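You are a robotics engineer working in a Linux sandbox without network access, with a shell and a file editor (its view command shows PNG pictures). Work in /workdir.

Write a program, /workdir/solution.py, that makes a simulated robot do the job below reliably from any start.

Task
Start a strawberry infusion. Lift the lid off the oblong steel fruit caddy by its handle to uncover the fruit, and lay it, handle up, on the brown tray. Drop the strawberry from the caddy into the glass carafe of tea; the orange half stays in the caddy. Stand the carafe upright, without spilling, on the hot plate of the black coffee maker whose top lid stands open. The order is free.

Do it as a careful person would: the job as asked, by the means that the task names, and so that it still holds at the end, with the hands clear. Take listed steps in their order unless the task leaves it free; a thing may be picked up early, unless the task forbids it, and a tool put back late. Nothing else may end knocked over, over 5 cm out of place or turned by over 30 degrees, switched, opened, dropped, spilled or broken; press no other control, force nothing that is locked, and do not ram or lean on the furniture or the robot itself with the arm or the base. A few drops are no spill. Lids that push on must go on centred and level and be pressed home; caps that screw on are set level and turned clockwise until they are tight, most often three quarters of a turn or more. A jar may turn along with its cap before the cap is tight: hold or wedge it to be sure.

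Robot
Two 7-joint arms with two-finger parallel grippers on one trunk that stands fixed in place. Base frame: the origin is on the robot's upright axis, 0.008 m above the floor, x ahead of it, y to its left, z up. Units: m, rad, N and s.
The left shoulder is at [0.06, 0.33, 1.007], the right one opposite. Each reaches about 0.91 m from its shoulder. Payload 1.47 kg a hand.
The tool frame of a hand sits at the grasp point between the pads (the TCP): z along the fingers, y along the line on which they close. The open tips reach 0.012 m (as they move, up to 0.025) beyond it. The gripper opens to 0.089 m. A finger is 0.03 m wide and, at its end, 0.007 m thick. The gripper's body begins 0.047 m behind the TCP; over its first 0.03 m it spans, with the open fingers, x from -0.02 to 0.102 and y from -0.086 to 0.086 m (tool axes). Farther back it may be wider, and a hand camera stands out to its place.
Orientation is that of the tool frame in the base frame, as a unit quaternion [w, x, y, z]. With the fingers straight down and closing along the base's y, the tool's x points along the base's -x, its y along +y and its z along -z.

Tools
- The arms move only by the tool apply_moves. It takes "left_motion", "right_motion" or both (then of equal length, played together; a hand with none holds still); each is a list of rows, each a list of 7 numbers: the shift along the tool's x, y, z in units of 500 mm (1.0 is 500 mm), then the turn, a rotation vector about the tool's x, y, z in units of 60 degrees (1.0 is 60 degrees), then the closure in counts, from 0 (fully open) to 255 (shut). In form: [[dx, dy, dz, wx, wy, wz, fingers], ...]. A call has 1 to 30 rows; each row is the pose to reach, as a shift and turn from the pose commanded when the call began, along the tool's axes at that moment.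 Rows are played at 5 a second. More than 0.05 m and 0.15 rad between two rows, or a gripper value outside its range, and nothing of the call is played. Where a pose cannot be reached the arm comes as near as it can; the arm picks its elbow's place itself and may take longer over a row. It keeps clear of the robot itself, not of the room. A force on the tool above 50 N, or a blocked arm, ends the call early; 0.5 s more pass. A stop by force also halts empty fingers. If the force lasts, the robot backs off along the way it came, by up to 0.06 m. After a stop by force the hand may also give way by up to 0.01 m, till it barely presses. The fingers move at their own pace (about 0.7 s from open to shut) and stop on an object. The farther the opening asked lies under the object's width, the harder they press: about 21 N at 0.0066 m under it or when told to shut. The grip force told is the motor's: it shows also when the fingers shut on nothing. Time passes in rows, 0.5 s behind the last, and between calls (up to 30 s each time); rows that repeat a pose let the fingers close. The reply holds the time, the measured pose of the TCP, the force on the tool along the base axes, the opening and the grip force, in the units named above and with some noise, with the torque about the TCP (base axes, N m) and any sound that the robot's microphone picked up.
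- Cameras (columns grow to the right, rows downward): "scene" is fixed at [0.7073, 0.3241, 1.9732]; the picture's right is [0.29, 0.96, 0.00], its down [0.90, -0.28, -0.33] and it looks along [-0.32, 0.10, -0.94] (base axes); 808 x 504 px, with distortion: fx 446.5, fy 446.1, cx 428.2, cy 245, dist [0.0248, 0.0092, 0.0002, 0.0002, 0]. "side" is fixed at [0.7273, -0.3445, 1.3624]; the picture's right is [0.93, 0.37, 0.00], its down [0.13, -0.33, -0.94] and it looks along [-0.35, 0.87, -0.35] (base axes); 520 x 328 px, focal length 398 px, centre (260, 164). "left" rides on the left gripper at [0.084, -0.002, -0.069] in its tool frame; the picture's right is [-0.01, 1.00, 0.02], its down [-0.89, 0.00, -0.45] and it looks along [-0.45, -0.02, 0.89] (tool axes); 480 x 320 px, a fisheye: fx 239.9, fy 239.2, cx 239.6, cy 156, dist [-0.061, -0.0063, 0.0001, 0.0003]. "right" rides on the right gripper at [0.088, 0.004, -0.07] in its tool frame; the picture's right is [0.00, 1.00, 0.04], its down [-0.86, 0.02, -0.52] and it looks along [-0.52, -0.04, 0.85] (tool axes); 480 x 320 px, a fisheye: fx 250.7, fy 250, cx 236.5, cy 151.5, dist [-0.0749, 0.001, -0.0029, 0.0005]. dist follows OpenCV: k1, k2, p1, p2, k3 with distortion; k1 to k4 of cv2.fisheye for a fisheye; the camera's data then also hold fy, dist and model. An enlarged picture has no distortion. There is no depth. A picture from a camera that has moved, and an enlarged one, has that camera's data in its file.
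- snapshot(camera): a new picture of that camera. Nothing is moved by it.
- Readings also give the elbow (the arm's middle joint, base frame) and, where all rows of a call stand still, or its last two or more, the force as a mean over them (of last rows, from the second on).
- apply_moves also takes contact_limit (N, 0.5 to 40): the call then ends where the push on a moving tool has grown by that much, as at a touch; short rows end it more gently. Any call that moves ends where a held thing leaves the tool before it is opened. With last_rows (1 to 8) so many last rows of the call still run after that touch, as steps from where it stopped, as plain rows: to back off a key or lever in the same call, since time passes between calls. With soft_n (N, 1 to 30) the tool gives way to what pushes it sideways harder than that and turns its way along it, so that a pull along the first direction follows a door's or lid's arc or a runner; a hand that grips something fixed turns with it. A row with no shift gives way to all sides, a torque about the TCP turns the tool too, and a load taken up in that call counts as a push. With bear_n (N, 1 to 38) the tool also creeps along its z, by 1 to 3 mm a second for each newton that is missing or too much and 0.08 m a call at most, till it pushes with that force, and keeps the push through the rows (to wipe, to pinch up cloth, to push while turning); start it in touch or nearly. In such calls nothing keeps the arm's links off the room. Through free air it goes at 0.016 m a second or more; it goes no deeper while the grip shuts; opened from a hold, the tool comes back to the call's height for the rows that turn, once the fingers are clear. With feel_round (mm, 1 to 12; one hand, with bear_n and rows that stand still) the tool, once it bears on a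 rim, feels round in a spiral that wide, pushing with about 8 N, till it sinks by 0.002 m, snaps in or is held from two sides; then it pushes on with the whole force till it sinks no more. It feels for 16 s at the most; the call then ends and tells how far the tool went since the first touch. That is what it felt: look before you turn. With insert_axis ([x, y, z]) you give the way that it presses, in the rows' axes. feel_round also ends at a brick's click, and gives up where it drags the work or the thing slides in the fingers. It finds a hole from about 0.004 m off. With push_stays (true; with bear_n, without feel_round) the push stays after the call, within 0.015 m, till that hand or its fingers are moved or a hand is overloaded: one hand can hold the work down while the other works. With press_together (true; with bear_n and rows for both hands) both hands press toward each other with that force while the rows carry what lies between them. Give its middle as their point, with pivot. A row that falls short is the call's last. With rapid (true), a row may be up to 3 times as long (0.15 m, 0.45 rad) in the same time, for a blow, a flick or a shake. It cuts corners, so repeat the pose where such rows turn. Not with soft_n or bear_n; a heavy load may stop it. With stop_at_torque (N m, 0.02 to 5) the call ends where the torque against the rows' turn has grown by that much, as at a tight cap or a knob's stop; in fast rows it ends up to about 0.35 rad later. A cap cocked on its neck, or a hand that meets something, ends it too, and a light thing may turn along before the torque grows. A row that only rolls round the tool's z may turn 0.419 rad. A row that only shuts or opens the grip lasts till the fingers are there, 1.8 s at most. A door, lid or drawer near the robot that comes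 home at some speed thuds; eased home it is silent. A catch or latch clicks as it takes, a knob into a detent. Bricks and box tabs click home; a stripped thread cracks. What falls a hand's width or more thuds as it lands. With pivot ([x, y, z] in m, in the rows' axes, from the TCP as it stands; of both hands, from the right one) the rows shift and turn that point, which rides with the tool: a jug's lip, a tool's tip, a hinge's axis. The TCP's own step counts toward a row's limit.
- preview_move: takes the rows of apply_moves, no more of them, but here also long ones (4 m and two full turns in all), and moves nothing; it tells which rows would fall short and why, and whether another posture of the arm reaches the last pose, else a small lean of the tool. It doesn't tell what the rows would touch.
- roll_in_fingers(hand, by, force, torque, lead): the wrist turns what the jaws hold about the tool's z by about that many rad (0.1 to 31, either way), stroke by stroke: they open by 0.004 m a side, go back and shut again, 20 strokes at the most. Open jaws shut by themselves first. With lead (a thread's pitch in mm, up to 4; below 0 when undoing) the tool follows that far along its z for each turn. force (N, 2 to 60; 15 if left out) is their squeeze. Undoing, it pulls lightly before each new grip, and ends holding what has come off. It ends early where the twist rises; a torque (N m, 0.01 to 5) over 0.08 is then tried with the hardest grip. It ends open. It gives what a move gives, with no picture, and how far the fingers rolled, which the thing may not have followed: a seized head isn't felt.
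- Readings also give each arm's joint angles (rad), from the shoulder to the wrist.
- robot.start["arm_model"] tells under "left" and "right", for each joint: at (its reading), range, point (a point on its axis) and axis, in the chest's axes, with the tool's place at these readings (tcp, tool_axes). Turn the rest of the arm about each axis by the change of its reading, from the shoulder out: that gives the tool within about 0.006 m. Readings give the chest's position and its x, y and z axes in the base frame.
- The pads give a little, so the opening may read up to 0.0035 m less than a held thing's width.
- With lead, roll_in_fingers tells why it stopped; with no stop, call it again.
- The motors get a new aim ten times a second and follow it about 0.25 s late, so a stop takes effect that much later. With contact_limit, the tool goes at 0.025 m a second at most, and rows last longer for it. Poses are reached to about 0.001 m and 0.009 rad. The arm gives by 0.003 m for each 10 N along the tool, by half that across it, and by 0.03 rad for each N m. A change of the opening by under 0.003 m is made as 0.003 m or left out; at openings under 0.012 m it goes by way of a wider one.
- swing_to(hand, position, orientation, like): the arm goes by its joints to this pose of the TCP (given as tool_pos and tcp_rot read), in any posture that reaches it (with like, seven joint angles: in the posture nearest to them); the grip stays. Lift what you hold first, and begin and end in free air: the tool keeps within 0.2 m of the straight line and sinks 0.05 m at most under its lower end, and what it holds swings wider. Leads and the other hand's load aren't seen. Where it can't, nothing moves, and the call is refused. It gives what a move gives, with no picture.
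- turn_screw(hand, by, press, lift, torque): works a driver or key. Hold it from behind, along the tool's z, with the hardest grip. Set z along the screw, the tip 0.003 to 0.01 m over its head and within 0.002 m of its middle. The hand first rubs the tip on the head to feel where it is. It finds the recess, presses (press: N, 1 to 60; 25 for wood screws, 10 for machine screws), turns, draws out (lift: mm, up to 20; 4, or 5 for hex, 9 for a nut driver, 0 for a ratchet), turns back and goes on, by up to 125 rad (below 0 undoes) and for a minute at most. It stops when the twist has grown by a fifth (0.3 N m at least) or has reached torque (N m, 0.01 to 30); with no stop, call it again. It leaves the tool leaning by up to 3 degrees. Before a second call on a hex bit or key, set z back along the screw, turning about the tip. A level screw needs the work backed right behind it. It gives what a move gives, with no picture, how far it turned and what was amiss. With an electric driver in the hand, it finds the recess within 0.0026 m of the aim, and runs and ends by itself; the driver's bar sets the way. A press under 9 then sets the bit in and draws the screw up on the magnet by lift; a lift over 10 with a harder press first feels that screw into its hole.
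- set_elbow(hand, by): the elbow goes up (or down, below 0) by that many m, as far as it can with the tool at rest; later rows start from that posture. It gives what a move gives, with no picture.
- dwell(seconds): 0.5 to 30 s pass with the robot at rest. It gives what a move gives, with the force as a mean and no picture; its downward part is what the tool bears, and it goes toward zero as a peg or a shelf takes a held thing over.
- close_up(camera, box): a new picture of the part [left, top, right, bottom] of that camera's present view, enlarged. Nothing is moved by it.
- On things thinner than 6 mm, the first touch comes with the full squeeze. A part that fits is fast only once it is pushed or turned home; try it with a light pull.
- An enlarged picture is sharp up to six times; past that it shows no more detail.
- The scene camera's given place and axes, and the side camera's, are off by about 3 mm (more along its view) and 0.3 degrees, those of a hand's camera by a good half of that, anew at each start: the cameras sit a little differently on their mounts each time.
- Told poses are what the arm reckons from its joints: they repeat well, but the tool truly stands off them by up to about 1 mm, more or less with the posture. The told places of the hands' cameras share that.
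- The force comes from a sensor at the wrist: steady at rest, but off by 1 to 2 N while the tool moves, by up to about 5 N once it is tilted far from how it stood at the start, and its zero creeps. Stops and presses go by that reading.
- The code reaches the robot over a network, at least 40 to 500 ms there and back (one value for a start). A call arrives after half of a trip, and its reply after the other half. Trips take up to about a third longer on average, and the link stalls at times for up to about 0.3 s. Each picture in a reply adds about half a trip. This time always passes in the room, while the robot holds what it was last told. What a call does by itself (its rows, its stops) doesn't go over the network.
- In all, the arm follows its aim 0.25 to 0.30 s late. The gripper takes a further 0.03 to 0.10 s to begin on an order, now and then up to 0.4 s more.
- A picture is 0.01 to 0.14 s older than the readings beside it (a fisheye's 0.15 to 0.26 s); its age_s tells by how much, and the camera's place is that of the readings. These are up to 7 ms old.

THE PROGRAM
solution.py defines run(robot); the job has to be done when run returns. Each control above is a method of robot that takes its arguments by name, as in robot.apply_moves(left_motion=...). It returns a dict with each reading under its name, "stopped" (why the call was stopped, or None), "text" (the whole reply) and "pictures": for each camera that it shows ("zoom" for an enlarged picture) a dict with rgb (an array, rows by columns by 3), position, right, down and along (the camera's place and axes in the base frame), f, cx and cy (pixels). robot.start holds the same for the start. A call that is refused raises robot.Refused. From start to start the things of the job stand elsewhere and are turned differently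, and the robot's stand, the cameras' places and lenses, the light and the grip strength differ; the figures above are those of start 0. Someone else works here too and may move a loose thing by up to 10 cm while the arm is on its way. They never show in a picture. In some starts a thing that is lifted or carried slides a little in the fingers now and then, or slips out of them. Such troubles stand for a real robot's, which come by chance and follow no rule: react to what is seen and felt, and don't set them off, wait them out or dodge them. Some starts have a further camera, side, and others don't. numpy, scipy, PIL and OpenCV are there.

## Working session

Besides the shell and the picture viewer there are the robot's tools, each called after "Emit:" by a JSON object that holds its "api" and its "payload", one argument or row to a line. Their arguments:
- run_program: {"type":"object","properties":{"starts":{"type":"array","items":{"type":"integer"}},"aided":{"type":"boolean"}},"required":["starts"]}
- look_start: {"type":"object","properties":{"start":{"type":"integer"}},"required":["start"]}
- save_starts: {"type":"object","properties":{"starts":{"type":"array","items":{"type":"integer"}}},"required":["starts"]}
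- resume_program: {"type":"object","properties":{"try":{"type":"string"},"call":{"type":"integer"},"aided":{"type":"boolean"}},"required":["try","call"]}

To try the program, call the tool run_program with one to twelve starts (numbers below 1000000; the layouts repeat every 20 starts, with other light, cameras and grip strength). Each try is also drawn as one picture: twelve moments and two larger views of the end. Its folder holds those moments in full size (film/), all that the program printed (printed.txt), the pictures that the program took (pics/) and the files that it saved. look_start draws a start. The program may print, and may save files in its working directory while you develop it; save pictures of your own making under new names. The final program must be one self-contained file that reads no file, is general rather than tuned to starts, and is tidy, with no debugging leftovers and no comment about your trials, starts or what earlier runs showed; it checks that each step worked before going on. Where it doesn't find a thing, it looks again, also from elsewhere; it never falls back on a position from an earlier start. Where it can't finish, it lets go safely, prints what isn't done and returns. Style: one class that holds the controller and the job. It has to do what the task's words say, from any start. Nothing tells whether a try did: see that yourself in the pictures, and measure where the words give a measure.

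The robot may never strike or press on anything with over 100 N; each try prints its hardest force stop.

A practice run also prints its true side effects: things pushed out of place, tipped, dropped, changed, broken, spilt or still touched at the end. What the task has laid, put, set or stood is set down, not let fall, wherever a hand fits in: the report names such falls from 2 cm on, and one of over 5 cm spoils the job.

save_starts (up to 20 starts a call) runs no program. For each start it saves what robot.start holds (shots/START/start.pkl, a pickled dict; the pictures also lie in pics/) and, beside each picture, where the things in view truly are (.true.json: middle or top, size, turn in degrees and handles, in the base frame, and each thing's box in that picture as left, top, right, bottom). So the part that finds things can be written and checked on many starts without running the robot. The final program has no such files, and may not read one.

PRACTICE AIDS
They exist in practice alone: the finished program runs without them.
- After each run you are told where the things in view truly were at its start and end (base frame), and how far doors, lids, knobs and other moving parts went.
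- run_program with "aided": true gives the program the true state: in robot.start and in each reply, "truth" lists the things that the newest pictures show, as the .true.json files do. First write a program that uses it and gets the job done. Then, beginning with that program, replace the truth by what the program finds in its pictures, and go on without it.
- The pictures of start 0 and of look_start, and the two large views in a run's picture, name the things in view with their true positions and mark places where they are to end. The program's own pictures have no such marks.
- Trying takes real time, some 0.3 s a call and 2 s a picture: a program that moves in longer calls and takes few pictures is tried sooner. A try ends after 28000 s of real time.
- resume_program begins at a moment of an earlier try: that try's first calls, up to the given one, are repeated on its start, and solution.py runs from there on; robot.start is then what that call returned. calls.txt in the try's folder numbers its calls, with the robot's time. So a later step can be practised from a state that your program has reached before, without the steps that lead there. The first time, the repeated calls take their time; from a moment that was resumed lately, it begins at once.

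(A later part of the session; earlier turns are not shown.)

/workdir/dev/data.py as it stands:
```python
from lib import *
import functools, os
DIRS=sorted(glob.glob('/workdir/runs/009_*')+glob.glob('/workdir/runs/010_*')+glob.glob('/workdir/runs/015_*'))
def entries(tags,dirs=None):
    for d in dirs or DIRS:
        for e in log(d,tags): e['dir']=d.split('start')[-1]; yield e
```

```bash
cd /workdir; ls runs/045_start101 runs/045_start107 runs/045_start108; cat src/3_core.py; cat dev/ev.py | head -60
```

```text
runs/045_start101:
calls.txt
film
film.png
log.pkl
pics
printed.txt
solution.py
trace.txt

runs/045_start107:
calls.txt
film
film.png
pics
printed.txt
solution.py

runs/045_start108:
pics
printed.txt
solution.py
    def __init__(self, robot):
        self.robot = robot
        self.readings = dict(robot.start)
        self.arms = robot.start["arm_model"]
        self.chest = np.array(robot.start["chest position"])
        self.cameras = robot.start["pictures"]
        self.mounts = {hand: self.in_tool_frame(hand, self.cameras[hand]) for hand in self.HANDS}
        self.opening = dict.fromkeys(self.HANDS, self.OPEN)
        self.resting = set()
        self.random = np.random.default_rng(0)
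        self.outlines = self.draw_outlines()
        self.camera_shifts = {camera: np.zeros(3) for camera in self.cameras}
        self.finger_views = {hand: [] for hand in self.HANDS}
        self.counter = self.WORKTOP
        self.places = {}
        self.fixtures = []
        self.doubted = {}
        self.handled = set()
        self.nudges = 0
        self.load = None
        scene = self.cameras["scene"]
        self.middle = scene["position"] + scene["along"] * (
            (self.counter - scene["position"][2]) / scene["along"][2])

    # ------------------------------------------------------------------ geometry

    @staticmethod
    def heading(angle):
        return np.stack([np.cos(angle), np.sin(angle), np.zeros(np.shape(angle))], -1)

    @staticmethod
    def wrap(angle, period=2 * np.pi):
        return (angle + period / 2) % period - period / 2

    @staticmethod
    def unit(vector):
        return vector / (np.linalg.norm(vector, axis=-1, keepdims=True) + 1e-12)

    @staticmethod
    def turn(axis, angle):
        """Rotation matrices about one axis."""
        cross = np.cross(np.eye(3), axis / np.linalg.norm(axis))
        angle = np.asarray(angle, float)[..., None, None]
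        return np.eye(3) + np.sin(angle) * cross + (1 - np.cos(angle)) * (cross @ cross)

    @staticmethod
    def choices(*options):
        """Every combination of the options, as one array for each of them."""
        return np.array(list(itertools.product(*options)), float).T

    def aim(self, yaw, lean=0.0, toward=0.0):
        """Fingers down with the camera at `yaw`, then leaning to point toward a bearing."""
        return (self.turn(UP, toward) @ self.turn(Y, -np.asarray(lean))
                @ self.turn(UP, yaw - toward) @ np.diag([1.0, -1.0, -1.0]))

    @staticmethod
    def apart(one, other):
        """Level distance between points or places."""
        return np.linalg.norm(one[..., :2] - other[..., :2], axis=-1)

    def axes(self, places):
        return self.turn(UP, places[..., 3]) @ self.turn(Y, places[..., 4])

    def to_world(self, places, points):
        """Rows of points in a thing's own frame, as they lie at each of its places."""
        return places[..., None, :3] + np.asarray(points) @ self.axes(places).swapaxes(-1, -2)

    def to_local(self, place, points):
        return (points - place[:3]) @ self.axes(place)

    def beside(self, place, x, y):
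        return np.r_[self.to_world(place, [(x, y, 0)])[0], place[3:]]

    def shoulder(self, hand):
        return self.chest + self.arms[hand]["point"][0]

    def bearing(self, hand, point):
        offset = point[..., :3] - self.shoulder(hand)
        return np.arctan2(offset[..., 1], offset[..., 0])

    def nearest_hands(self, point):
        return sorted(self.HANDS, key=lambda hand: self.apart(point, self.shoulder(hand)))

    # ------------------------------------------------------------------ planning

    def chain(self, hand, joints):
        """Tool positions, tool axes, joint points and joint axes for rows of joint angles."""
        arm = self.arms[hand]
        rot = np.tile(np.eye(3), (len(joints), 1, 1))
        shift = self.chest
        points, axes = [], []
        for angle, zero, point, axis in zip(joints.T, arm["at"], arm["point"], arm["axis"]):
            points.append(rot @ point + shift)
            axes.append(rot @ axis)
            rot = rot @ self.turn(np.array(axis), angle - zero)
            shift = points[-1] - rot @ point
        return (rot @ arm["tcp"] + shift, rot @ np.transpose(arm["tool_axes"]),
                np.stack(points, 1), np.stack(axes, 1))

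    def posture(self, hand, pos, rot):
        """Elbow-up joint angles for tool poses, and their strain (over 1: out of reach)."""
        joints = np.tile([0, 0.2, 0, 1.0, 0, 1.2, 0], (len(pos), 1))
        joints[:, 0] = self.arms[hand]["axis"][0][2] * self.bearing(hand, pos - 0.25 * rot[..., 2])
        joints[:, 3] -= 0.6 * rot[:, 2, 2]
        for joint, tool_axis in ((4, 2), (6, 0)):
            _, now, _, axes = self.chain(hand, joints)
            have, want = (np.cross(axes[:, joint], frame[..., tool_axis]) for frame in (now, rot))
            sine = (np.cross(have, want) * axes[:, joint]).sum(1)
            joints[:, joint] = np.arctan2(sine, (have * want).sum(1))
        free = [0, 1, 3, 4, 5, 6]
        for _ in range(20):
            tcp, now, points, axes = self.chain(hand, joints)
            twist = Rotation.from_matrix(rot @ now.swapaxes(1, 2)).as_rotvec()
            error = np.hstack([pos - tcp, 0.3 * twist])
            rates = np.concatenate([np.cross(axes, tcp[:, None] - points), 0.3 * axes], 2)[:, free]
            step = np.linalg.solve(rates @ rates.swapaxes(1, 2) + 1e-4 * np.eye(6),
                                   rates @ error[..., None])[..., 0]
            joints[:, free] += step / np.maximum(1, np.abs(step).max(1, keepdims=True) / 0.4)
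        joints[:, 6] = self.wrap(joints[:, 6])
        strain = 1e3 * np.linalg.norm(error, axis=1)
        for joint, easy, limit in ((0, 2.4, 2.9), (0, -2.4, -2.9), (1, -1.3, -1.9), (3, 1.0, 0.6),
                                   (3, 2.55, 2.92), (4, 1.6, 2.9), (4, -1.6, -2.9), (5, 0.6, 0.22),
                                   (5, 2.5, 2.9), (6, 2.55, 2.92), (6, -2.55, -2.92)):
            strain = np.maximum(strain, (joints[:, joint] - easy) / (limit - easy))
        return joints, strain

    def hand_points(self, hand, opening):
        """Points on the outside of a hand, in its tool frame."""
        half, tip = opening / 2, self.finger_reach(opening)
        knuckle = np.array([.007, np.interp(opening, [0, .054, .089], [.052, .075, .086]),
                            np.interp(opening, [0, .054, .089], [-.038, -.052, -.066])])
        joint = np.array([.014, half + .020, tip - .046])
        corners = [(.016, half, tip), (.016, half + .007, tip), (.011, half + .014, tip - .009),
                   (.016, half + .011, tip - .022), (.016, half + .014, tip - .036),
                   joint, (joint + knuckle) / 2, knuckle, knuckle - (0, .004, .014)]
        for back in (.047, .058, .069, .08, .10, .125, .15, .19):
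            depth = np.interp(back, [.047, .15], [.026, .039])
            width = np.interp(back, [.047, .06, .11, .15], [.046, .051, .050, .043])
            corners += [(depth, 0.4 * width, -back), (0.7 * depth, width, -back)]
        body = np.array(corners)[:, None] * [(1, 1, 1), (1, -1, 1), (-1, 1, 1), (-1, -1, 1)]
        lens = self.mounts[hand]["position"]
        extras = np.array([(-.058, 0, -.079), (-.043, 0, -.079), (-.058, 0, -.098), (-.058, 0, -.118),
                           *np.linspace((.032, 0, -.048), lens + (.009, 0, .006), 6),
                           lens + (.018, 0, .004), lens + (.024, 0, -.013), lens + (.004, 0, -.027)])
        return np.vstack([body.reshape(-1, 3), extras + .018 * Y, extras, extras - .018 * Y])

    @staticmethod
    def finger_reach(opening):
        """How far the fingertips stand beyond the tool's grasp point."""
        return np.interp(opening, [0, .02, .04, .054, .07, .089], [.0243, .025, .024, .022, .0185, .012])

    def clearance(self, points, ignore=()):
        """Distance from points to the counter or to the nearest thing that is known."""
        nearest = points[..., 2] - self.counter + ("counter" in ignore)
        for kind, place in [*self.places.items(), *self.fixtures]:
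            if kind in ignore or kind not in self.SOLIDS:
                continue
            x, y, z = np.moveaxis(self.to_local(place, points).astype(np.float32), -1, 0)
            for middle, half_x, half_y, radius, foot, top, flare, wall in self.SOLIDS[kind]:
                dx, dy = np.abs(x - middle) - half_x + radius, np.abs(y) - half_y + radius
                side = (np.hypot(np.maximum(dx, 0), np.maximum(dy, 0)) - radius
                        + np.minimum(np.maximum(dx, dy), 0) - flare * (np.clip(z, foot, top) - foot))
                if wall:
                    side = np.abs(side - wall / 2) - wall / 2
                nearest = np.minimum(nearest, np.maximum(side, np.maximum(foot - z, z - top)))
        return nearest

    def arm_clearance(self, hand, joints, opening, ignore=()):
        """Distance from the hand and the arm to the room, for rows of joint angles."""
        pos, rot, points, _ = self.chain(hand, joints)
        shell = pos[:, None] + self.hand_points(hand, opening) @ rot.swapaxes(1, 2)
        elbow, wrist = points[:, 3], points[:, 5]
        links = np.stack([pos - 0.247 * rot[..., 2]]
                         + [wrist + part * (elbow - wrist) for part in np.linspace(0, 1, 5)], 1)
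        return np.minimum(self.clearance(shell, ignore).min(1),
                          self.clearance(links, ignore).min(1) - 0.055)

    def effort(self, hand, pos, rot, opening, margin, ignore=()):
        """Cost of ways given as (way, step) arrays of poses; infinite where one won't do."""
        ways, steps = pos.shape[:2]
        rot = np.broadcast_to(rot, (ways, steps, 3, 3))
        joints, strain = self.posture(hand, pos.reshape(-1, 3), rot.reshape(-1, 3, 3))
        joints, strain = joints.reshape(ways, steps, 7), strain.reshape(ways, steps).max(1)
        able = (strain <= 1) & (np.abs(np.diff(joints, axis=1)) < 2.5).all((1, 2))
        cost = np.full(ways, np.inf)
        if able.any():
            room = self.arm_clearance(hand, joints[able].reshape(-1, 7), opening, ignore)
            room = room.reshape(-1, steps).min(1)
            travel = np.abs(joints[able, 0] - self.joints(hand)).max(1)
            travel += np.abs(np.diff(joints[able], axis=1)).max(2).sum(1)
            cost[able] = np.where(room < margin, np.inf, strain[able] ** 2 + 0.04 * travel
                                  + (margin / np.maximum(room, margin)) ** 2)
        return cost

    @staticmethod
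    def cheapest(cost, what):
        if not np.isfinite(cost).any():
            raise RuntimeError(f"there is no clear way {what}")
        return np.argmin(cost)

    # ------------------------------------------------------------------ moving

    def call(self, control, **arguments):
        reply = getattr(self.robot, control)(**arguments)
        self.readings.update(reply)
        return reply

    def pose(self, hand):
        w, x, y, z = self.readings[f"{hand}_tcp_rot"]
        return np.array(self.readings[f"{hand}_tool_pos"]), Rotation.from_quat([x, y, z, w]).as_matrix()

    def joints(self, hand):
        return np.array(self.readings[f"{hand}_joint angles"])

    def gap(self, hand):
        return self.readings[f"{hand}_finger_gap"]

    def grip_force(self, hand):
        return self.readings[f"{hand}_gripper_force"]

    def steady_force(self, hand):
        return np.array(self.call("dwell", seconds=0.6)[f"{hand}_contact_force"])

    def rows(self, hand, poses):
        """Poses as rows of a move that begins at the hand's present pose."""
        start, axes = self.pose(hand)
        closure = int(np.clip(round(255 * (1 - self.opening[hand] / self.OPEN)), 0, 255))
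        rows, last = [], np.zeros(3)
        for pos, rot in poses:
            twist = Rotation.from_matrix(axes.T @ rot).as_rotvec()
            other = twist - 2 * np.pi * self.unit(twist)
            last = twist if np.linalg.norm(twist - last) <= np.linalg.norm(other - last) else other
            rows.append([*((pos - start) @ axes / 0.5).tolist(), *(last / (60 * DEG)).tolist(), closure])
        return rows

    def in_reach(self, hand, poses):
        reply = self.robot.preview_move(**{f"{hand}_motion": self.rows(hand, poses)})
        return "fall short" not in reply["text"]

    def move(self, hand, way, speed=0.15, spin=0.6, **limits):
        """Go along straight lines through the poses; tell whether the last one was reached."""
        pos, rot = self.pose(hand)
        steps = []
        for goal, goal_rot in way:
            twist = Rotation.from_matrix(rot.T @ goal_rot).as_rotvec()
            seconds = max(np.linalg.norm(goal - pos) / speed, np.linalg.norm(twist) / spin)
            for part in np.linspace(0, 1, int(5 * seconds) + 2)[1:]:
                steps.append((pos + part * (goal - pos),
                              rot @ Rotation.from_rotvec(part * twist).as_matrix()))
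            pos, rot = goal, goal_rot
        self.resting.discard(hand)
        for first in range(0, len(steps), 30):
            batch = steps[first:first + 30]
            reply = self.call("apply_moves", **{f"{hand}_motion": self.rows(hand, batch)}, **limits)
            pos, rot = self.pose(hand)
            askew = Rotation.from_matrix(rot.T @ batch[-1][1]).magnitude() > (0.07 if self.load else 0.028)
            if reply["stopped"] or askew or np.linalg.norm(pos - batch[-1][0]) > 0.012:
                return False
        return True

    def set_fingers(self, hand, *openings):
        rows = []
        for opening in openings:
            self.opening[hand] = opening
            rows += self.rows(hand, [self.pose(hand)])
        self.call("apply_moves", **{f"{hand}_motion": rows})

    def draw_back(self, hand, back, up):
        """Take a hand back along its fingers, and then up."""
        pos, rot = self.pose(hand)
        pos -= back * rot[:, 2]
        self.move(hand, [(pos, rot), (pos + up * UP, rot)], speed=0.06)

    def feel_to(self, hand, pos, rot, speed=0.02):
        """Go slowly to a pose or to the first touch; tell how far the hand fell short."""
        free = self.steady_force(hand)
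        for _ in range(4):
            if self.move(hand, [(pos, rot)], speed=speed, contact_limit=3.5):
                return 0.0
            if np.linalg.norm(self.steady_force(hand) - free) > 1.5:
                break
        return np.linalg.norm(pos - self.pose(hand)[0])

    def swing(self, hand, line):
        """Go along 25 rows of joint angles, in legs so straight that the arm takes no way of its own."""
        path, axes, _, _ = self.chain(hand, line)
        for stride in (24, 12, 8, 6, 4):
            knots = np.arange(0, 25, stride)
            stray = path - np.transpose([np.interp(range(25), knots, part[knots]) for part in path.T])
            if np.linalg.norm(stray, axis=1).max() < 0.12 and stray[:, 2].min() > -0.035:
                break
        self.resting.discard(hand)
        for knot in knots[1:]:
            x, y, z, w = Rotation.from_matrix(axes[knot]).as_quat().tolist()
            try:
                if self.call("swing_to", hand=hand, position=path[knot].tolist(),
                             orientation=[w, x, y, z], like=line[knot].tolist())["stopped"]:
                    return False
            except self.robot.Refused:
                if knot == knots[-1]:
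                    return False
        return True

    def may_swing(self, hand, line, room):
        """Tell whether rows of joint angles leave `room` round the arm; near the ends less will do."""
        path = self.chain(hand, line)[0]
        from_ends = np.linalg.norm(path[:, None] - path[[0, -1]], axis=2).min(1)
        need = np.clip(0.3 * from_ends, 0.02, room)
        return (self.arm_clearance(hand, line, self.opening[hand]) > need).all()

    def stand_offs(self, hand, pos, rot):
        """Places and postures with free air round the hand that a straight line joins to a pose."""
        leads = np.array([-self.heading(self.bearing(hand, pos)), UP, -rot[:, 2]])
        directions = self.unit(self.choices((0, 1), (0, 1), (0, 1)).T[1:] @ leads)
        points = pos + 0.02 * np.arange(12)[:, None, None] * directions
        joints, strain = self.posture(hand, points.reshape(-1, 3), np.tile(rot, (points.size // 3, 1, 1)))
        room = self.arm_clearance(hand, joints, self.opening[hand]).reshape(12, -1)
        passable = (strain.reshape(12, -1) <= max(strain[0], 1)) & (room >= min(room[0, 0], 0.02) - 0.002)
        fine = np.logical_and.accumulate(passable) & (room > 0.02)
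        fine[0, 1:] = fine[np.isin(range(12), (0, 2, 4, 7, 11), invert=True)] = False
        return list(zip(points[fine], joints[fine.ravel()]))

    def drawn_in(self, hand, angle):
        """The pose of a hand that is held near its shoulder, toward a bearing."""
        return self.shoulder(hand) + 0.3 * self.heading(angle) + 0.25 * UP, self.aim(angle)

    def travel(self, hand, pos, rot):
        """Take a hand through free air to a pose in the elbow-up posture; tell whether it got there."""
        start, axes = self.pose(hand)
        exits = [(start, self.joints(hand))] + [
            choice for choice in self.stand_offs(hand, start, axes) if (choice[0] != start).any()]
        routes = sorted(itertools.product(exits, self.stand_offs(hand, pos, rot)), key=lambda route:
                        np.linalg.norm(route[0][0] - start) + np.linalg.norm(route[1][0] - pos))
        folded, _ = self.posture(hand, *self.drawn_in(hand, self.bearing(hand, np.array([start, pos]))))
        for room, detour, ((out, first), (entry, last)) in itertools.product(
                (0.08, 0.05, 0.02), ([], folded[1:], folded[:1], folded), routes):
            lines = np.linspace([first, *detour], [*detour, last], 25, axis=1)
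            if all(self.may_swing(hand, line, room) for line in lines):
                return ((np.allclose(out, start) or self.move(hand, [(out, axes)]))
                        and all(self.swing(hand, line) for line in lines)
                        and (np.allclose(entry, pos) or self.move(hand, [(pos, rot)])))
        return False

    def rest(self, hand):
        """Put an arm out of the way of the work, the other arm and the scene camera."""
        for aside in self.bearing(hand, self.middle) + self.HANDS[hand] * np.array([90, 70]) * DEG:
            if hand not in self.resting and self.travel(hand, *self.drawn_in(hand, aside)):
                self.resting.add(hand)

    def go_to(self, hand, pos, rot, opening):
        """Bring a hand to the work, with the other arm out of its way."""
        self.rest("left" if hand == "right" else "right")
        if opening < self.opening[hand]:
            self.set_fingers(hand, opening)
        if not self.travel(hand, pos, rot):
            raise RuntimeError(f"the {hand} arm cannot get to the work")
        if opening > self.opening[hand]:
            self.set_fingers(hand, opening)

import os; os.environ['OMP_NUM_THREADS']='1'; os.environ['OPENBLAS_NUM_THREADS']='1'
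from data import *
import time, types
cv2.setNumThreads(1)
S=types.ModuleType('S'); exec(''.join(open('/workdir/src/'+f).read() for f in sorted(os.listdir('/workdir/src')) if f.endswith('.py')),S.__dict__)
DEG=S.DEG; UP=Z
class R: start=start(0)
d=S.Infusion(R)
PER={'lid':np.pi,'tray':np.pi,'caddy':np.pi}
def err(kind,st,t):
    a=u(np.degrees(t[3])); e=st[:3]-t[:3]
    return np.r_[1000*e@a,1000*e@np.cross(Z,a),1000*e[2],d.wrap(st[3]-t[3],PER.get(kind,2*np.pi))/DEG]
def draw(kind,v,st,gamma=0.6):
    o=d.outlines[kind]; o=o[o[:,7]>0]; Rm=d.turn(UP,st[3])@d.turn(S.Y,st[4]); im=(255*(v['rgb'][...,::-1]/255.)**gamma).astype(np.uint8).copy()
    for p in d.project(v,st[:3]+o[:,:3]@Rm.T*(1+st[5])): cv2.circle(im,tuple(int(x) for x in np.clip(p*16,-1e5,1e5)),20,(0,255,0),-1,cv2.LINE_AA,4)
    return im
def pmap(f,xs):
    import multiprocessing as mp
    with mp.Pool(os.cpu_count()) as p: return p.map(f,xs)
```

```bash
cd /workdir; cat src/4_see.py src/5_fit.py src/5b_fruit.py src/5c_find.py; cat dev/build.sh; ls dev
```

```text
    # ------------------------------------------------------------------ cameras

    def in_tool_frame(self, hand, view):
        """A hand's present view, with the camera's place and axes told in the tool frame."""
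        pos, rot = self.pose(hand)
        axes = {key: view[key] @ rot for key in ("right", "down", "along")}
        return {**view, **axes, "position": (view["position"] - pos) @ rot}

    @staticmethod
    def project(view, points):
        """Pixel columns and rows at which points show in a view."""
        offset = points - view["position"]
        x, y, depth = (offset @ view[key] for key in ("right", "down", "along"))
        k = view.get("dist")
        if view.get("model") == "fisheye":
            radius = np.hypot(x, y) + 1e-12
            angle = np.arctan2(radius, depth)
            scale = angle * np.polyval([k[3], k[2], k[1], k[0], 1], angle ** 2) / radius
        else:
            scale = 1 / np.maximum(depth, 1e-3)
            if k is not None:
                scale = scale * np.polyval([k[4], k[1], k[0], 1], (x * x + y * y) * scale ** 2)
        return np.stack([view["cx"] - 0.5 + view["f"] * x * scale,
                         view["cy"] - 0.5 + view.get("fy", view["f"]) * y * scale], -1)

    def picture(self, camera, middle=None, radius=0.0):
        """A new picture; with `middle`, an enlarged one of the ball of `radius` round it."""
        view, shift = self.cameras[camera], self.camera_shifts[camera]
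        if camera in self.HANDS:
            self.call("dwell", seconds=0.5)
            pos, rot = self.pose(camera)
            view, shift = self.mounts[camera], rot @ shift
            middle = None if middle is None else (middle - pos) @ rot
        box = np.zeros(4, int)
        if middle is not None:
            centre = self.project(view, middle)
            reach = radius / np.linalg.norm(middle - view["position"])
            if view.get("model") == "fisheye":
                reach = np.arctan(reach * 2 ** 0.5) / 2 ** 0.5
            reach *= view["f"]
            size = view["rgb"].shape[1::-1]
            box = np.clip([centre - reach, centre + reach], 0, size).astype(int).ravel()
        if min(box[2:] - box[:2]) > 20:
            view = self.call("close_up", camera=camera, box=box.tolist())["pictures"]["zoom"]
        else:
            view = self.call("snapshot", camera=camera)["pictures"][camera]
        return {**view, "position": view["position"] + shift}

    def calibrate(self, hand):
        """Refine where a hand's camera sits by where its open fingers show."""
        view = self.picture(hand, self.pose(hand)[0], 0.085)
        seen = self.in_tool_frame(hand, view)
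        seen["position"] -= self.camera_shifts[hand]
        self.finger_views[hand].append(seen)
        place, score = self.fit("fingers", self.finger_views[hand], np.zeros(5), 0, 5 * DEG, (0.005, 0, 0))
        if score > 0.3 and np.linalg.norm(place[:3]) < 0.008:
            self.camera_shifts[hand] = -place[:3]

    def plan_look(self, hand, middle, distance, pitches, toward):
        """Costs and pairs of poses from which a hand's camera sees a point from two sides."""
        mount = self.mounts[hand]
        sight = self.unit(mount["along"] - 0.17 * mount["down"])
        across = self.unit(np.cross(sight, X))
        to_tool = np.array([np.cross(across, sight), across, sight])
        pitch, aside, roll, far = self.choices(np.array(pitches) * DEG, (0, -25 * DEG, 25 * DEG),
                                               np.arange(-180, 180, 30) * DEG, (1, 1.25))
        frames = (self.aim(toward + aside, pitch, toward + aside)[:, None]
                  @ self.turn(X + 0.4 * Y, [-15 * DEG, 15 * DEG]) @ self.turn(UP, roll)[:, None])
        rot = frames @ to_tool
        pos = middle - distance * far[:, None, None] * frames[..., 2] - rot @ mount["position"]
        cost = self.effort(hand, pos, rot, self.OPEN, 0.035) + 0.15 * self.random.random(len(pos))
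        cost += 2 * np.abs(pitch - pitch[0]) + 0.5 * np.abs(aside) + 2 * far + 0.05 * np.abs(roll)
        return cost, pos, rot

    def look(self, middle, radius, distance, pitches, toward=None):
        """Two pictures of a spot, taken from different sides by the nearest hand that can."""
        for hand in self.nearest_hands(middle):
            cost, pos, rot = self.plan_look(hand, middle, distance, pitches,
                                            self.bearing(hand, middle) if toward is None else toward)
            if np.isfinite(cost).any():
                break
        best = self.cheapest(cost, "to look closely")
        views = []
        for pose in zip(pos[best], rot[best]):
            self.go_to(hand, *pose, self.OPEN)
            if len(self.finger_views[hand]) < 4:
                self.calibrate(hand)
            views.append(self.picture(hand, middle, radius))
        return views

    # ------------------------------------------------------------------ fitting outlines

    @staticmethod
    def stroke(corners, count, edge=0.0, dark=0.0, red=0.0, busy=0.0, tube=0.0):
        """Samples along a line: position, direction, offset to a tube's side, and cue weights."""
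        corners = np.array(corners, float)
        run = np.r_[0, np.cumsum(np.linalg.norm(np.diff(corners, axis=0), axis=1))]
        stations = (np.arange(count) + 0.5) * run[-1] / count
        here, ahead = (np.transpose([np.interp(stations + lead, run, column) for column in corners.T])
                       for lead in (0, 0.001))
        sides = [-tube, tube] if tube else [0]
        weights = np.array([edge, dark, red, busy]) / count / len(sides)
        return np.vstack([np.c_[here, ahead - here, np.tile([side, *weights], (count, 1))]
                          for side in sides])

    def oblong(self, half_x, half_y, radius, height, middle=0.0):
        """A level rectangle with rounded corners, as a closed line."""
        quarters = [radius * self.heading(np.linspace(0, 90, 10) * DEG + index * 90 * DEG)
                    + (middle + sign_x * (half_x - radius), sign_y * (half_y - radius), height)
                    for index, (sign_x, sign_y) in enumerate([(1, 1), (-1, 1), (-1, -1), (1, -1)])]
        return np.vstack([*quarters, quarters[0][0]])

    def draw_outlines(self):
        """What each kind of thing looks like: its edges, and where it is dark or reddish."""
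        stroke, oblong = self.stroke, self.oblong

        def ring(radius, height):
            return oblong(radius, radius, radius, height)

        flank = np.array([(.08, .042, .03), (.03, .0745, .03), (-.04, .0745, .03), (-.058, .069, .03),
                          (-.069, .057, .03), (-.073, .04, .03)])
        base = [stroke(ring(.058, .034), 36, edge=.3), stroke(ring(.045, .034), 8, dark=.3),
                stroke([*flank, *flank[::-1] * (1, -1, 1)], 40, edge=.3),
                stroke([(0, .11, 0), (-.13, .09, 0), (-.13, -.09, 0), (0, -.11, 0)], 8, dark=-.3)]
        handle = [(.056, 0, .122), (.089, 0, .122), (.097, 0, .118), (.101, 0, .111),
                  (.107, 0, .080), (.098, 0, .039)]
        bar = [(0, -.0475, .008), (0, -.0475, .024), (0, -.040, self.LID_BAR),
               (0, .040, self.LID_BAR), (0, .0475, .024), (0, .0475, .008)]
        finger = np.array([(-.014, .0444, -.024), (-.014, .0444, .011), (.014, .0444, .011),
                           (.014, .0515, .011), (.014, .0535, -.024)])
        outlines = {
            "fingers": [stroke(finger * (1, side, 1), 50, edge=.5) for side in (-1, 1)],
            "maker": base + [stroke(ring(.065, .286), 36, edge=.7), stroke(ring(.05, .286), 8, dark=.3),
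                             stroke(ring(.051, .286) + .13 * X, 24, edge=.3),
                             stroke(ring(.03, .286) + .13 * X, 8, dark=-.3)]
            + [stroke([(.045, y, .279), (.11, y, .279)], 4, edge=.08, tube=.005) for y in (-.052, .052)],
            "shut maker": base + [stroke(oblong(.11, .04, 0, .31, .046), 8, dark=.2)],
            "carafe": [stroke(ring(self.RIM_RADIUS, self.RIM_HEIGHT), 36, edge=.3),
                       stroke(ring(.050, .106), 30, edge=.2), stroke(ring(.049, .116), 12, dark=.2),
                       stroke(handle, 16, edge=.5, tube=.0064), stroke(handle, 8, dark=.2),
                       stroke(ring(.085, .09), 10, dark=-.4), stroke(ring(.025, .05), 8, red=.3),
                       stroke(ring(.10, .05), 8, red=-.3)],
            "handle": [stroke(handle, 36, edge=1, tube=.0064), stroke(handle, 12, dark=.4)],
            "lid": [stroke(oblong(*self.LID_HALF, 0, .004), 80, edge=.6),
                    stroke(bar, 20, edge=.4, tube=.004), stroke(bar, 15, busy=.5),
                    stroke(oblong(.045, .085, .03, .006), 20, busy=-.5)],
            "caddy": [stroke(oblong(.072, .137, .022, self.CADDY_HEIGHT), 70, edge=.6),
                      stroke(oblong(.090, .160, 0, self.CADDY_HEIGHT), 60, edge=.4)],
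            "tray": [stroke(oblong(*self.TRAY_HALF, .03, .018), 90, edge=1),
                     stroke(oblong(*self.TRAY_HALF - .02, 0, .01), 16, red=.5),
                     stroke(oblong(*self.TRAY_HALF + .025, 0, .01), 16, red=-.5)],
        }
        return {kind: np.vstack(strokes) for kind, strokes in outlines.items()}

    @staticmethod
    def cues(view, blur):
        """A picture as edge directions at doubled angles, darkness and redness, blurred by pixels."""
        def smooth(image, sigma):
            return cv2.GaussianBlur(image, (0, 0), sigma)

        known = view.setdefault("cues", {})
        if not known:
            rgb = smooth(view["rgb"].astype(np.float32), 1.0)
            dx, dy = (cv2.Sobel(np.log(rgb + 15), -1, *order) / 8 for order in ((1, 0), (0, 1)))
            xx, yy, xy = (dx * dx).mean(2), (dy * dy).mean(2), (dx * dy).mean(2)
            edges = np.dstack([xx - yy, 2 * xy]) / (smooth(xx + yy, 2.5) + 1e-4)[..., None] / 2
            red, green = rgb[..., 0], rgb[..., 1]
            tints = [np.log(110 / (rgb.max(2) + 1)) / 1.5, 7 * (red - green) / (red + green + 20),
                     1 - 1 / (1 + smooth(xx + yy, 1.0) / 6e-4)]
            known[0] = np.dstack([edges - smooth(edges, 4), *np.clip(tints, 0, 1)])
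            known["ridges"] = known[0].copy()
            known["ridges"][..., :2] *= ((known[0][..., :2] * edges).sum(2) > 0.04)[..., None]
        blur = int(blur)
        if blur not in known:
            gain = np.hypot(1, blur)
            known[blur] = smooth(known["ridges"], blur) * np.float32([gain, gain, 1, 1, 1])
        return known[blur]

    def match(self, outline, views, states, slack):
        """How well an outline lies on the views in each state (x, y, z, yaw, tilt, growth)."""
        scores = np.zeros(len(states))
        for view, first in itertools.product(views, range(0, len(states), 2000)):
            part = states[first:first + 2000]
            turns = self.axes(part).swapaxes(1, 2)
            points = part[:, None, :3] + outline[:, :3] @ turns * (1 + part[:, 5, None, None])
            pixels = self.project(view, points)
            along = self.unit(self.project(view, points + outline[:, 3:6] @ turns) - pixels)
            zoom = view["f"] / np.linalg.norm(points - view["position"], axis=-1)
            pixels += (zoom * outline[:, 6])[..., None] * along[..., ::-1] * (-1, 1)
            field = self.cues(view, slack * view["f"] / np.linalg.norm(
                states[:, :3].mean(0) + outline[:, 2].mean() * UP - view["position"]))
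            seen = cv2.remap(field, pixels.astype(np.float32), None, cv2.INTER_LINEAR)
            x, y = along[..., 0], along[..., 1]
            edge = np.clip(seen[..., 0] * (y * y - x * x) - seen[..., 1] * 2 * x * y, -1, 1)
            scores[first:first + 2000] += edge @ outline[:, 7] + np.tensordot(seen[..., 2:], outline[:, 8:])
        return scores / len(views)

    def fit(self, kind, views, guess, reach, swivel, loose=(0, 0, 0)):
        """The best place and score of a thing within `reach` and `swivel` of a guess.

        `loose` tells how far off its height, tilt and size may be.
        """
        outline = self.outlines[kind]
        lever = np.hypot(outline[:, 0], outline[:, 1]).max()
        steps, yaws = (np.arange(-(span // step), span // step + 1) * step
                       for span, step in ((reach, 0.014), (swivel, max(swivel / 12.1, 9.9 * DEG))))
        grid = np.stack(np.meshgrid(steps, steps, 0, yaws, 0, 0), -1).reshape(-1, 6)
        states = grid[np.hypot(grid[:, 0], grid[:, 1]) <= reach] + np.r_[guess, 0]
        if len(states) > 5000:
            states = states[np.argsort(self.match(outline[::5], views, states, 0.008))[-5000:]]
        states = states[np.argsort(-self.match(outline, views, states, 0.007))]
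        seeds = []
        while len(states) and len(seeds) < 12:
            seeds.append(states[0])
            states = states[np.abs((states - states[0]) * (1, 1, 0, lever, 0, 0)).max(1) > 0.02]
        seeds = np.array(seeds)
        spread = np.array([0.008, 0.008, loose[0], min(0.01 / lever, swivel), *loose[1:]])
        for slack, keep in ((0.005, 6), (0.0025, 3), (0.0012, 2), (0.0005, 1)):
            shape = np.tile(np.diag(spread * slack / 0.005), (len(seeds), 1, 1))
            for _ in range(6):
                tries = seeds[:, None] + self.random.normal(size=(len(seeds), 80, shape.shape[1])) @ shape
                scores = self.match(outline, views, tries.reshape(-1, 6), slack).reshape(len(seeds), -1)
                elite = np.take_along_axis(tries, np.argsort(scores)[:, -12:, None], 1)
                seeds, shape = elite.mean(1), (elite - seeds[:, None]) / 12 ** 0.5
            scores = self.match(outline, views, seeds, max(slack, 0.001))
            seeds = seeds[np.argsort(-scores)[:keep]]
        return seeds[0, :5], scores.max()

    # ------------------------------------------------------------------ finding fruit

    def tints(self, view, centre, reach):
        """A level millimetre grid round a point, and how red and how yellow it shows in a view."""
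        logs = np.log(cv2.GaussianBlur(view["rgb"].astype(np.float32), (0, 0), 1.0) + 8)
        tints = -np.diff(logs, axis=2)
        tints -= np.median(tints[logs[..., 1] >= np.percentile(logs[..., 1], 35)], 0)
        steps = np.arange(-reach, reach, 0.001)
        grid = centre[:3] + np.concatenate(np.meshgrid(steps, steps, 0), -1)
        seen = cv2.remap(tints, self.project(view, grid).astype(np.float32), None, cv2.INTER_LINEAR)
        return grid, seen[..., 0], seen[..., 1]

    @staticmethod
    def blob(grid, mask, radius):
        """The point at which a mask is most like a lone disc, and how like it is (up to 1)."""
        steps = np.arange(-round(1800 * radius), round(1800 * radius) + 1) / 1000
        distance = np.hypot(*np.meshgrid(steps, steps)) / radius
        disc, surround = distance < 1, (distance > 1.3) & (distance < 1.8)
        likeness = cv2.filter2D(mask.astype(np.float32), -1, disc / disc.sum() - surround / surround.sum())
        return grid.reshape(-1, 3)[likeness.argmax()], likeness.max()

    def fit_strawberry(self, views, foot, reach):
        """Place, with the yaw toward its leaves, and score of the strawberry outside the carafe."""
        flesh = leaves = 0
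        for view in views:
            grid, red, yellow = self.tints(view, foot[:3] + self.BERRY[2] * UP, reach)
            to_tea = self.places["carafe"][:3] + 0.04 * UP - view["position"]
            clear = np.linalg.norm(np.cross(self.unit(grid - view["position"]), to_tea), axis=-1) > 0.065
            flesh += clear * (red - 0.7 * np.maximum(yellow, 0) > 0.5) / len(views)
            leaves += (yellow - red > 0.3) * (red < 0)
        middle, score = self.blob(grid, flesh, self.BERRY[2])
        near = np.linalg.norm(grid - middle, axis=-1) < 1.3 * self.BERRY[0]
        body = grid[near & (flesh > 0.5)][:, :2] - middle[:2]
        if len(body) < 50:
            return np.r_[foot[:3], 0, 0], 0.0
        hull = cv2.moments(cv2.convexHull(np.float32(1000 * body)))
        middle = middle + np.array([hull["m10"], hull["m01"], 0]) / max(hull["m00"], 1) / 1000
        stalk = (grid - middle)[near].T @ leaves[near]
        return np.r_[middle[:2], foot[2], np.arctan2(stalk[1], stalk[0]), 0], score

    def fit_orange(self, views, foot, reach):
        peel = 0
        for view in views:
            grid, red, yellow = self.tints(view, foot[:3] + 0.015 * UP, reach)
            peel += (red > 0.25) * (yellow > np.maximum(0.35, 0.7 * red)) / len(views)
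        middle, score = self.blob(grid, peel, 0.034)
        return np.r_[middle[:2], foot[2], 0, 0], score

    def strawberry_in_tea(self, view):
        """How clearly a view shows a spot in the tea that is pinker than the tea (up to 1)."""
        middle = self.places["carafe"][:3] + 0.035 * UP
        grid, red, yellow = self.tints(view, middle, 0.08)
        tea = (np.linalg.norm(grid - middle, axis=-1) < 0.06) & (red > 0.5)
        if not tea.any():
            return 0.0
        amber = yellow + 0.3 * red
        return self.blob(grid, tea & (amber < np.median(amber[tea]) - 0.2), 0.010)[1]

    # ------------------------------------------------------------------ finding things

    def recognise(self, kind, views, guess, reach, swivel=np.pi):
        """The best place and score of a thing, over all the ways in which it may rest."""
        if kind == "strawberry":
            return self.fit_strawberry(views, np.r_[guess[:2], self.counter + self.CADDY_FLOOR], reach)
        if kind in ("lid", "caddy", "tray"):
            swivel = min(swivel, np.pi / 2)
        stereo, fits = len(views) > 1, []
        for height, tilt in self.RESTS.get(kind, [(0, 0)])[:None if kind in self.handled else 1]:
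            loose = (0.015 if tilt else 0.008 * stereo,
                     0.15 if tilt else 0.04 * (stereo and kind == "lid" and kind in self.handled),
                     0.05 * (kind == "tray"))
            resting = np.r_[guess[:2], self.counter + height, guess[3], tilt]
            fits.append(self.fit(kind, views, resting, reach, swivel, loose))
        return max(fits, key=lambda fit: fit[1])

    def overviews(self):
        """Pictures of the whole counter: by the scene camera, then by the hands from three sides."""
        for hand in self.HANDS:
            self.rest(hand)
        yield [self.picture("scene")]
        sideways = self.heading(self.bearing(self.nearest_hands(self.middle)[0], self.middle) + 90 * DEG)
        for aside in (0, 0.25, -0.25):
            yield self.look(self.middle + aside * sideways, 0.6, 0.5, (35, 45, 55))

    def sightings(self, kind):
        """Rough places of a thing, from one overview after the other."""
        for views in self.overviews():
            place, score = self.recognise(kind, views, np.r_[self.middle, 0, 0], 0.65)
            if score > self.SCORES[kind][0]:
                yield place
        raise RuntimeError(f"the {kind} is nowhere to be seen")

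    def locate(self, kind):
        """Measure a thing's place from close by, looking first where it last was; give the views."""
        known = [self.places[kind]] if kind in self.places else []
        for guess in itertools.chain(known, self.sightings(kind)):
            for _ in range(3):
                maker = guess if kind == "maker" else self.places["maker"]
                at_maker = self.apart(guess, maker) < 0.13
                height, *optics = self.LOOKS["plate" if at_maker and kind == "carafe" else kind]
                views = self.look(guess[:3] + height * UP, *optics, maker[3] if at_maker else None)
                place, score = self.recognise(kind, views, guess, 0.14, np.pi / (6 if kind == "maker" else 1))
                if score < self.SCORES[kind][1]:
                    break
                self.places[kind] = place
                if self.apart(place, guess) < 0.05:
                    return views
                guess = place

    def still_there(self, camera, kind, tolerance):
        """Make sure by a new picture that a thing has not been moved; give how far off it shows.

        A doubt that a new measurement has not borne out is not raised again.
        """
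        place, views = self.places[kind], [self.picture(camera)]
        if kind == "strawberry":
            seen, _ = self.recognise(kind, views, place, 0.13)
        elif kind == "carafe" and abs(self.pose(camera)[1][2, 2]) < 0.5:
            seen, _ = self.fit("handle", views, place, 0.05, 0)
        else:
            here, here_score = self.fit(kind, views, place, 0, 5 * DEG)
            around, around_score = self.fit(kind, views, place, 0.11, 40 * DEG)
            seen = around if around_score > here_score + 0.07 else here
        doubted = self.doubted.pop(kind, None)
        if self.apart(seen, place) > tolerance and (doubted is None or self.apart(doubted, place) > 0.005):
            self.doubted[kind] = place
            raise RuntimeError(f"the {kind} seems to have been moved")
        return (seen - place)[:3]

    def locate_carafe(self):
        """Measure the carafe's place, and with it the counter's height; give the views."""
        views = self.locate("carafe")
        carafe = self.places["carafe"]
        raised = self.PLATE_HEIGHT * (self.apart(carafe, self.places["maker"]) < 0.09)
        self.counter = (self.counter + carafe[2] - raised) / 2
        carafe[2] = self.counter + raised
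        return views

    def sight_tray(self):
        """Find the tray, with its x pointing to the back of the counter."""
        tray, back = next(self.sightings("tray")), self.places["maker"][3]
        tray[3] = back + self.wrap(tray[3] - back, np.pi)
        self.places["tray"] = tray
        return tray

    def assume_caddy(self):
        """Take the caddy to be under its lid as long as that has not been lifted."""
        if "lid" not in self.handled:
            self.places["caddy"] = self.places["lid"] - (0, 0, self.CADDY_HEIGHT, 0, 0)

    def survey(self):
        """Find the things of the job, the counter's height and what the arms must keep clear of."""
        for kind in ("maker", "carafe", "lid"):
            self.places[kind] = next(self.sightings(kind))
        self.assume_caddy()
        tray, maker = self.sight_tray(), self.places["maker"]
        far_end = np.sign(self.to_local(maker, tray[:3])[1])
        self.fixtures = [("out of view", self.beside(tray, 0.08, 0.47 * far_end))]
        scene = [self.picture("scene", maker[:3], 0.45)]
        for side in (-0.24, 0.24):
            place, score = self.fit("shut maker", scene, self.beside(maker, 0, side), 0.07, 10 * DEG)
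            if score > 0.33 and self.apart(place, maker) > 0.16:
                self.fixtures.append(("shut maker", place))
        self.locate("carafe")
        self.locate("maker")
        maker = self.places["maker"]
        self.counter = maker[2]
        seen, _ = self.fit("maker", scene, maker, 0.015, 5 * DEG)
        if self.apart(seen, maker) < 0.025:
            self.camera_shifts["scene"] += maker[:3] - seen[:3]
        return True

# build.sh [final | extra dev file]
cd /workdir
if [ "$1" = final ]; then cat src/*.py dev/tail.py > solution.py; else cat src/*.py dev/trace.py $1 > solution.py; fi
python3 -c "import solution"; python3 -m pyflakes solution.py 2>/dev/null
aided.py
aided2.py
avg.py
berry.sh
build.sh
build_aided.sh
cara.sh
core0.py
data.py
e1.py
e2.py
e3.py
e4.py
e5.py
e6.py
e7.py
e8.py
ev.py
final_a.py
lib.py
mont.py
show.py
src_017
sub.py
sum.py
t_b49.py
t_berry.py
t_cal.py
t_cal2.py
t_col.py
t_false.py
t_hand.py
t_handle.py
t_k9.py
t_kin.py
t_lay.py
t_one.py
t_pick.py
t_plan.py
t_rand.py
t_refit.py
t_scene.py
t_still.py
t_sw.py
t_tea.py
t_thr.py
t_wid.py
t_yaw.py
tail.py
trace.py
x1.py
x2.py
x3.py
```

```bash
cd /workdir; cat runs/045_start107/printed.txt; tail -5 runs/045_start107/calls.txt; cat runs/045_start108/printed.txt; cat dev/trace.py; cat dev/e8.py
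```

```text
91 137.6 s dwell
92 137.7 s close_up
93 140.3 s swing_to
94 142.1 s swing_to
95 144.6 s swing_to

import pickle, time, builtins
np.set_printoptions(precision=3,suppress=True,linewidth=200)
LINES=[]
def say(*a): LINES.append(' '.join(map(str,a)))
def print(*a): say('##',*a); builtins.print(*a)
NAMES={'maker':'front coffee maker hot plate','lid':'pan lid','tray':'serving tray','carafe':'coffee carafe','caddy':'food pan','orange':'orange half','strawberry':'strawberry'}
class Dev(Infusion):
    def __init__(s,robot):
        s.T={}; s.log=[]; s.upd(robot.start); super().__init__(robot)
    def true(s,kind):
        kind={'handle':'carafe'}.get(kind,kind); t=s.T.get(NAMES.get(kind))
        if not t: return None
        a=t['yaw']*DEG
        if kind=='maker': return np.r_[np.array(t['top'])-0.034*UP,a+np.pi/2,0]
        p=np.array(t['centre']); p[2]=t['foot_top_z'][0]
        if kind=='carafe': a+=np.pi; p-=0.023*s.heading(a)
        if kind=='tray': a-=np.pi/2
        return np.r_[p,a,t['tilt']*DEG]
    def upd(s,r):
        for t in r.get('truth') or []:
            o=s.T.get(t['name'])
            if o and 'centre' in t and np.linalg.norm(np.subtract(t['centre'],o['centre']))>0.005 and not (s.load and s.load.kind in t['name']) and not (t['name']=='strawberry' and 'strawberry' in s.handled):
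                say('## MOVED',s.readings['time_s'],t['name'],(1000*np.subtract(t['centre'],o['centre'])).round(),t.get('yaw',0)-o.get('yaw',0),'hands',[round(float(np.linalg.norm(s.pose(h)[0]-o['centre'])),2) for h in s.HANDS])
            s.T[t['name']]=t
    def call(s,control,**kw):
        try: r=super().call(control,**kw)
        except s.robot.Refused as e: say('## REFUSED',control,e); raise
        s.upd(r); h=kw.get('hand') or ('left' if 'left_motion' in kw else 'right')
        if control in('swing_to','apply_moves'):
            say('  .%.1f'%r['time_s'],control[:5],h[0],len(kw.get(h+'_motion',[])),s.pose(h)[0],'F',r[h+'_contact_force'],'gap',s.gap(h),r[h+'_gripper_force'],'q',s.joints(h).round(2),('dq %.2f'%np.abs(s.joints(h)-kw['like']).max()) if 'like' in kw else '')
        if r['stopped']: say('  STOP',r['stopped'][:75])
        for k in r:
            if 'reach' in k or 'sound' in k or 'hear' in k: say('  NOTE',k,r[k])
        return r
    def rec(s,tag,views,**kw):
        s.log.append(dict(tag=tag,views=[{k:(cv2.imencode('.png',x)[1] if k=='rgb' else x) for k,x in v.items() if k in ('rgb','position','right','down','along','f','fy','cx','cy','dist','model')} for v in views],T=dict(s.T),poses={h:s.pose(h) for h in s.HANDS},opening=dict(s.opening),places={k:v.copy() for k,v in s.places.items()},fixtures=s.fixtures,counter=s.counter,joints={h:s.joints(h) for h in s.HANDS},**kw))
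    def judged(s,kind,views,r,args):
        how='scene' if views[0]['position'][2]>1.8 else 'near' if views[0].get('model')=='fisheye' else 'close'
        t=s.true(kind); e=None
        if t is not None:
            a=s.heading(t[3]); x=1000*(r[0][:3]-t[:3]); e=np.r_[x@a,x@np.cross(UP,a),x[2],s.wrap(r[0][3]-t[3],np.pi*(1 if kind in('lid','tray','caddy') else 2))/DEG].round(1)
        say('fit',kind,how,r[0],'score %.2f'%r[1],'err',e); s.rec(kind+' '+how,views,place=r[0].copy(),score=r[1],err=e,args=args); return r
    def fit(s,kind,views,*a): return s.judged(kind,views,super().fit(kind,views,*a),a)
    def fit_strawberry(s,views,*a): return s.judged('strawberry',views,super().fit_strawberry(views,*a),a)
    def strawberry_in_tea(s,v): r=super().strawberry_in_tea(v); say('tea %.2f'%r); return r
    def state(s,tag):
        l=s.load; t=s.true(l.kind); p,R=s.pose(l.hand)
        say(tag,l.kind,'gap',s.gap(l.hand),'grip',s.grip_force(l.hand),*(['tcp',(1000*(p-t[:3])@s.turn(UP,t[3])).round(1),'tilt',round(t[4]/DEG),'z',round(1000*(t[2]-s.true('maker')[2])),'off',(1000*s.to_local(s.true('maker'),t[:3])[:2]).round()] if t is not None else []))
    def nudge_strawberry(s,h):
        a=s.true('strawberry'); r=super().nudge_strawberry(h); b=s.true('strawberry')
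        say('## nudge',r,*([] if a is None else [((1000*s.to_local(s.true('caddy'),x[:3])).round(),round(s.wrap(x[3]-s.true('caddy')[3],np.pi)/DEG),round(x[4]/DEG)) for x in (a,b)])); return r
    def pinch(s,h): say('askew',round(np.arcsin(s.load.facing[1])/DEG)); s.state('pinch'); super().pinch(h)
    def weight(s): r=super().weight(); s.state('sag %.1f'%r); return r
    def carry(s,*a,**k):
        s.state('carry from'); super().carry(*a,**k)
    def set_down(s): s.state('set_down'); super().set_down()
    def release(s): s.state('release'); super().release()
    def feel_to(s,*a): r=super().feel_to(*a); say('feel %.4f'%r); return r
    def cheapest(s,cost,what): say('plan',what,'%.2f'%np.min(cost),np.argmin(cost)); return super().cheapest(cost,what)
    def plan_docking(s,h,starts,turns):
        r=super().plan_docking(h,starts,turns)
        if len(starts)==1: say('plan dock',r[0].min().round(2),r[0].argmin())
        return r
def run(robot):
    d=Dev(robot)
    try: d.run()
    except Exception:
        import traceback; print('CRASH',traceback.format_exc())
    finally: pickle.dump(d.log,open('log.pkl','wb')); say('cpu',time.process_time()); open('trace.txt','w').write('\n'.join(LINES)+'\n')
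import numpy as np
from scipy.spatial.transform import Rotation
class H:
    def __init__(s,robot):
        s.r=robot; s.h=min(('left','right'),key=lambda h:robot.start[h+'_tool_pos'][2]); w,x,y,z=robot.start[s.h+'_tcp_rot']; s.R=Rotation.from_quat([x,y,z,w]).as_matrix(); s.c=117; s.t=robot.start['time_s']
    def show(s,tag,r):
        print(tag,'%.1fs'%(r['time_s']-s.t),'%.1f/%.1f'%(1e3*r[s.h+'_finger_gap'],r[s.h+'_gripper_force']),r[s.h+'_contact_force'],r['stopped'] or '',r.get('heard') or '',*[((1e3*(np.array(t['centre'])-r[s.h+'_tool_pos'])@s.R).round().tolist(),t['yaw'],t['tilt'],t['size'] if t['size']!=[.039,.034,.029] else '') for t in r.get('truth') or [] if t['name']=='strawberry'],end='\n'); s.t=r['time_s']
    def row(s,dz,c): return [*(np.array([0,0,dz*.002])@s.R).tolist(),0,0,0,int(c)]
    def rows(s,tag,rows): s.c=rows[-1][-1]; s.show(tag,s.r.apply_moves(**{s.h+'_motion':rows}))
    def up(s,mm,n=1): s.rows('up',[s.row(mm*(i+1)/n,s.c) for i in range(n)])
    def to(s,c): s.rows(c,[s.row(0,c)])
    def wait(s,t): s.show('wait',s.r.dwell(seconds=t))
def run(robot):
    h=H(robot)
```

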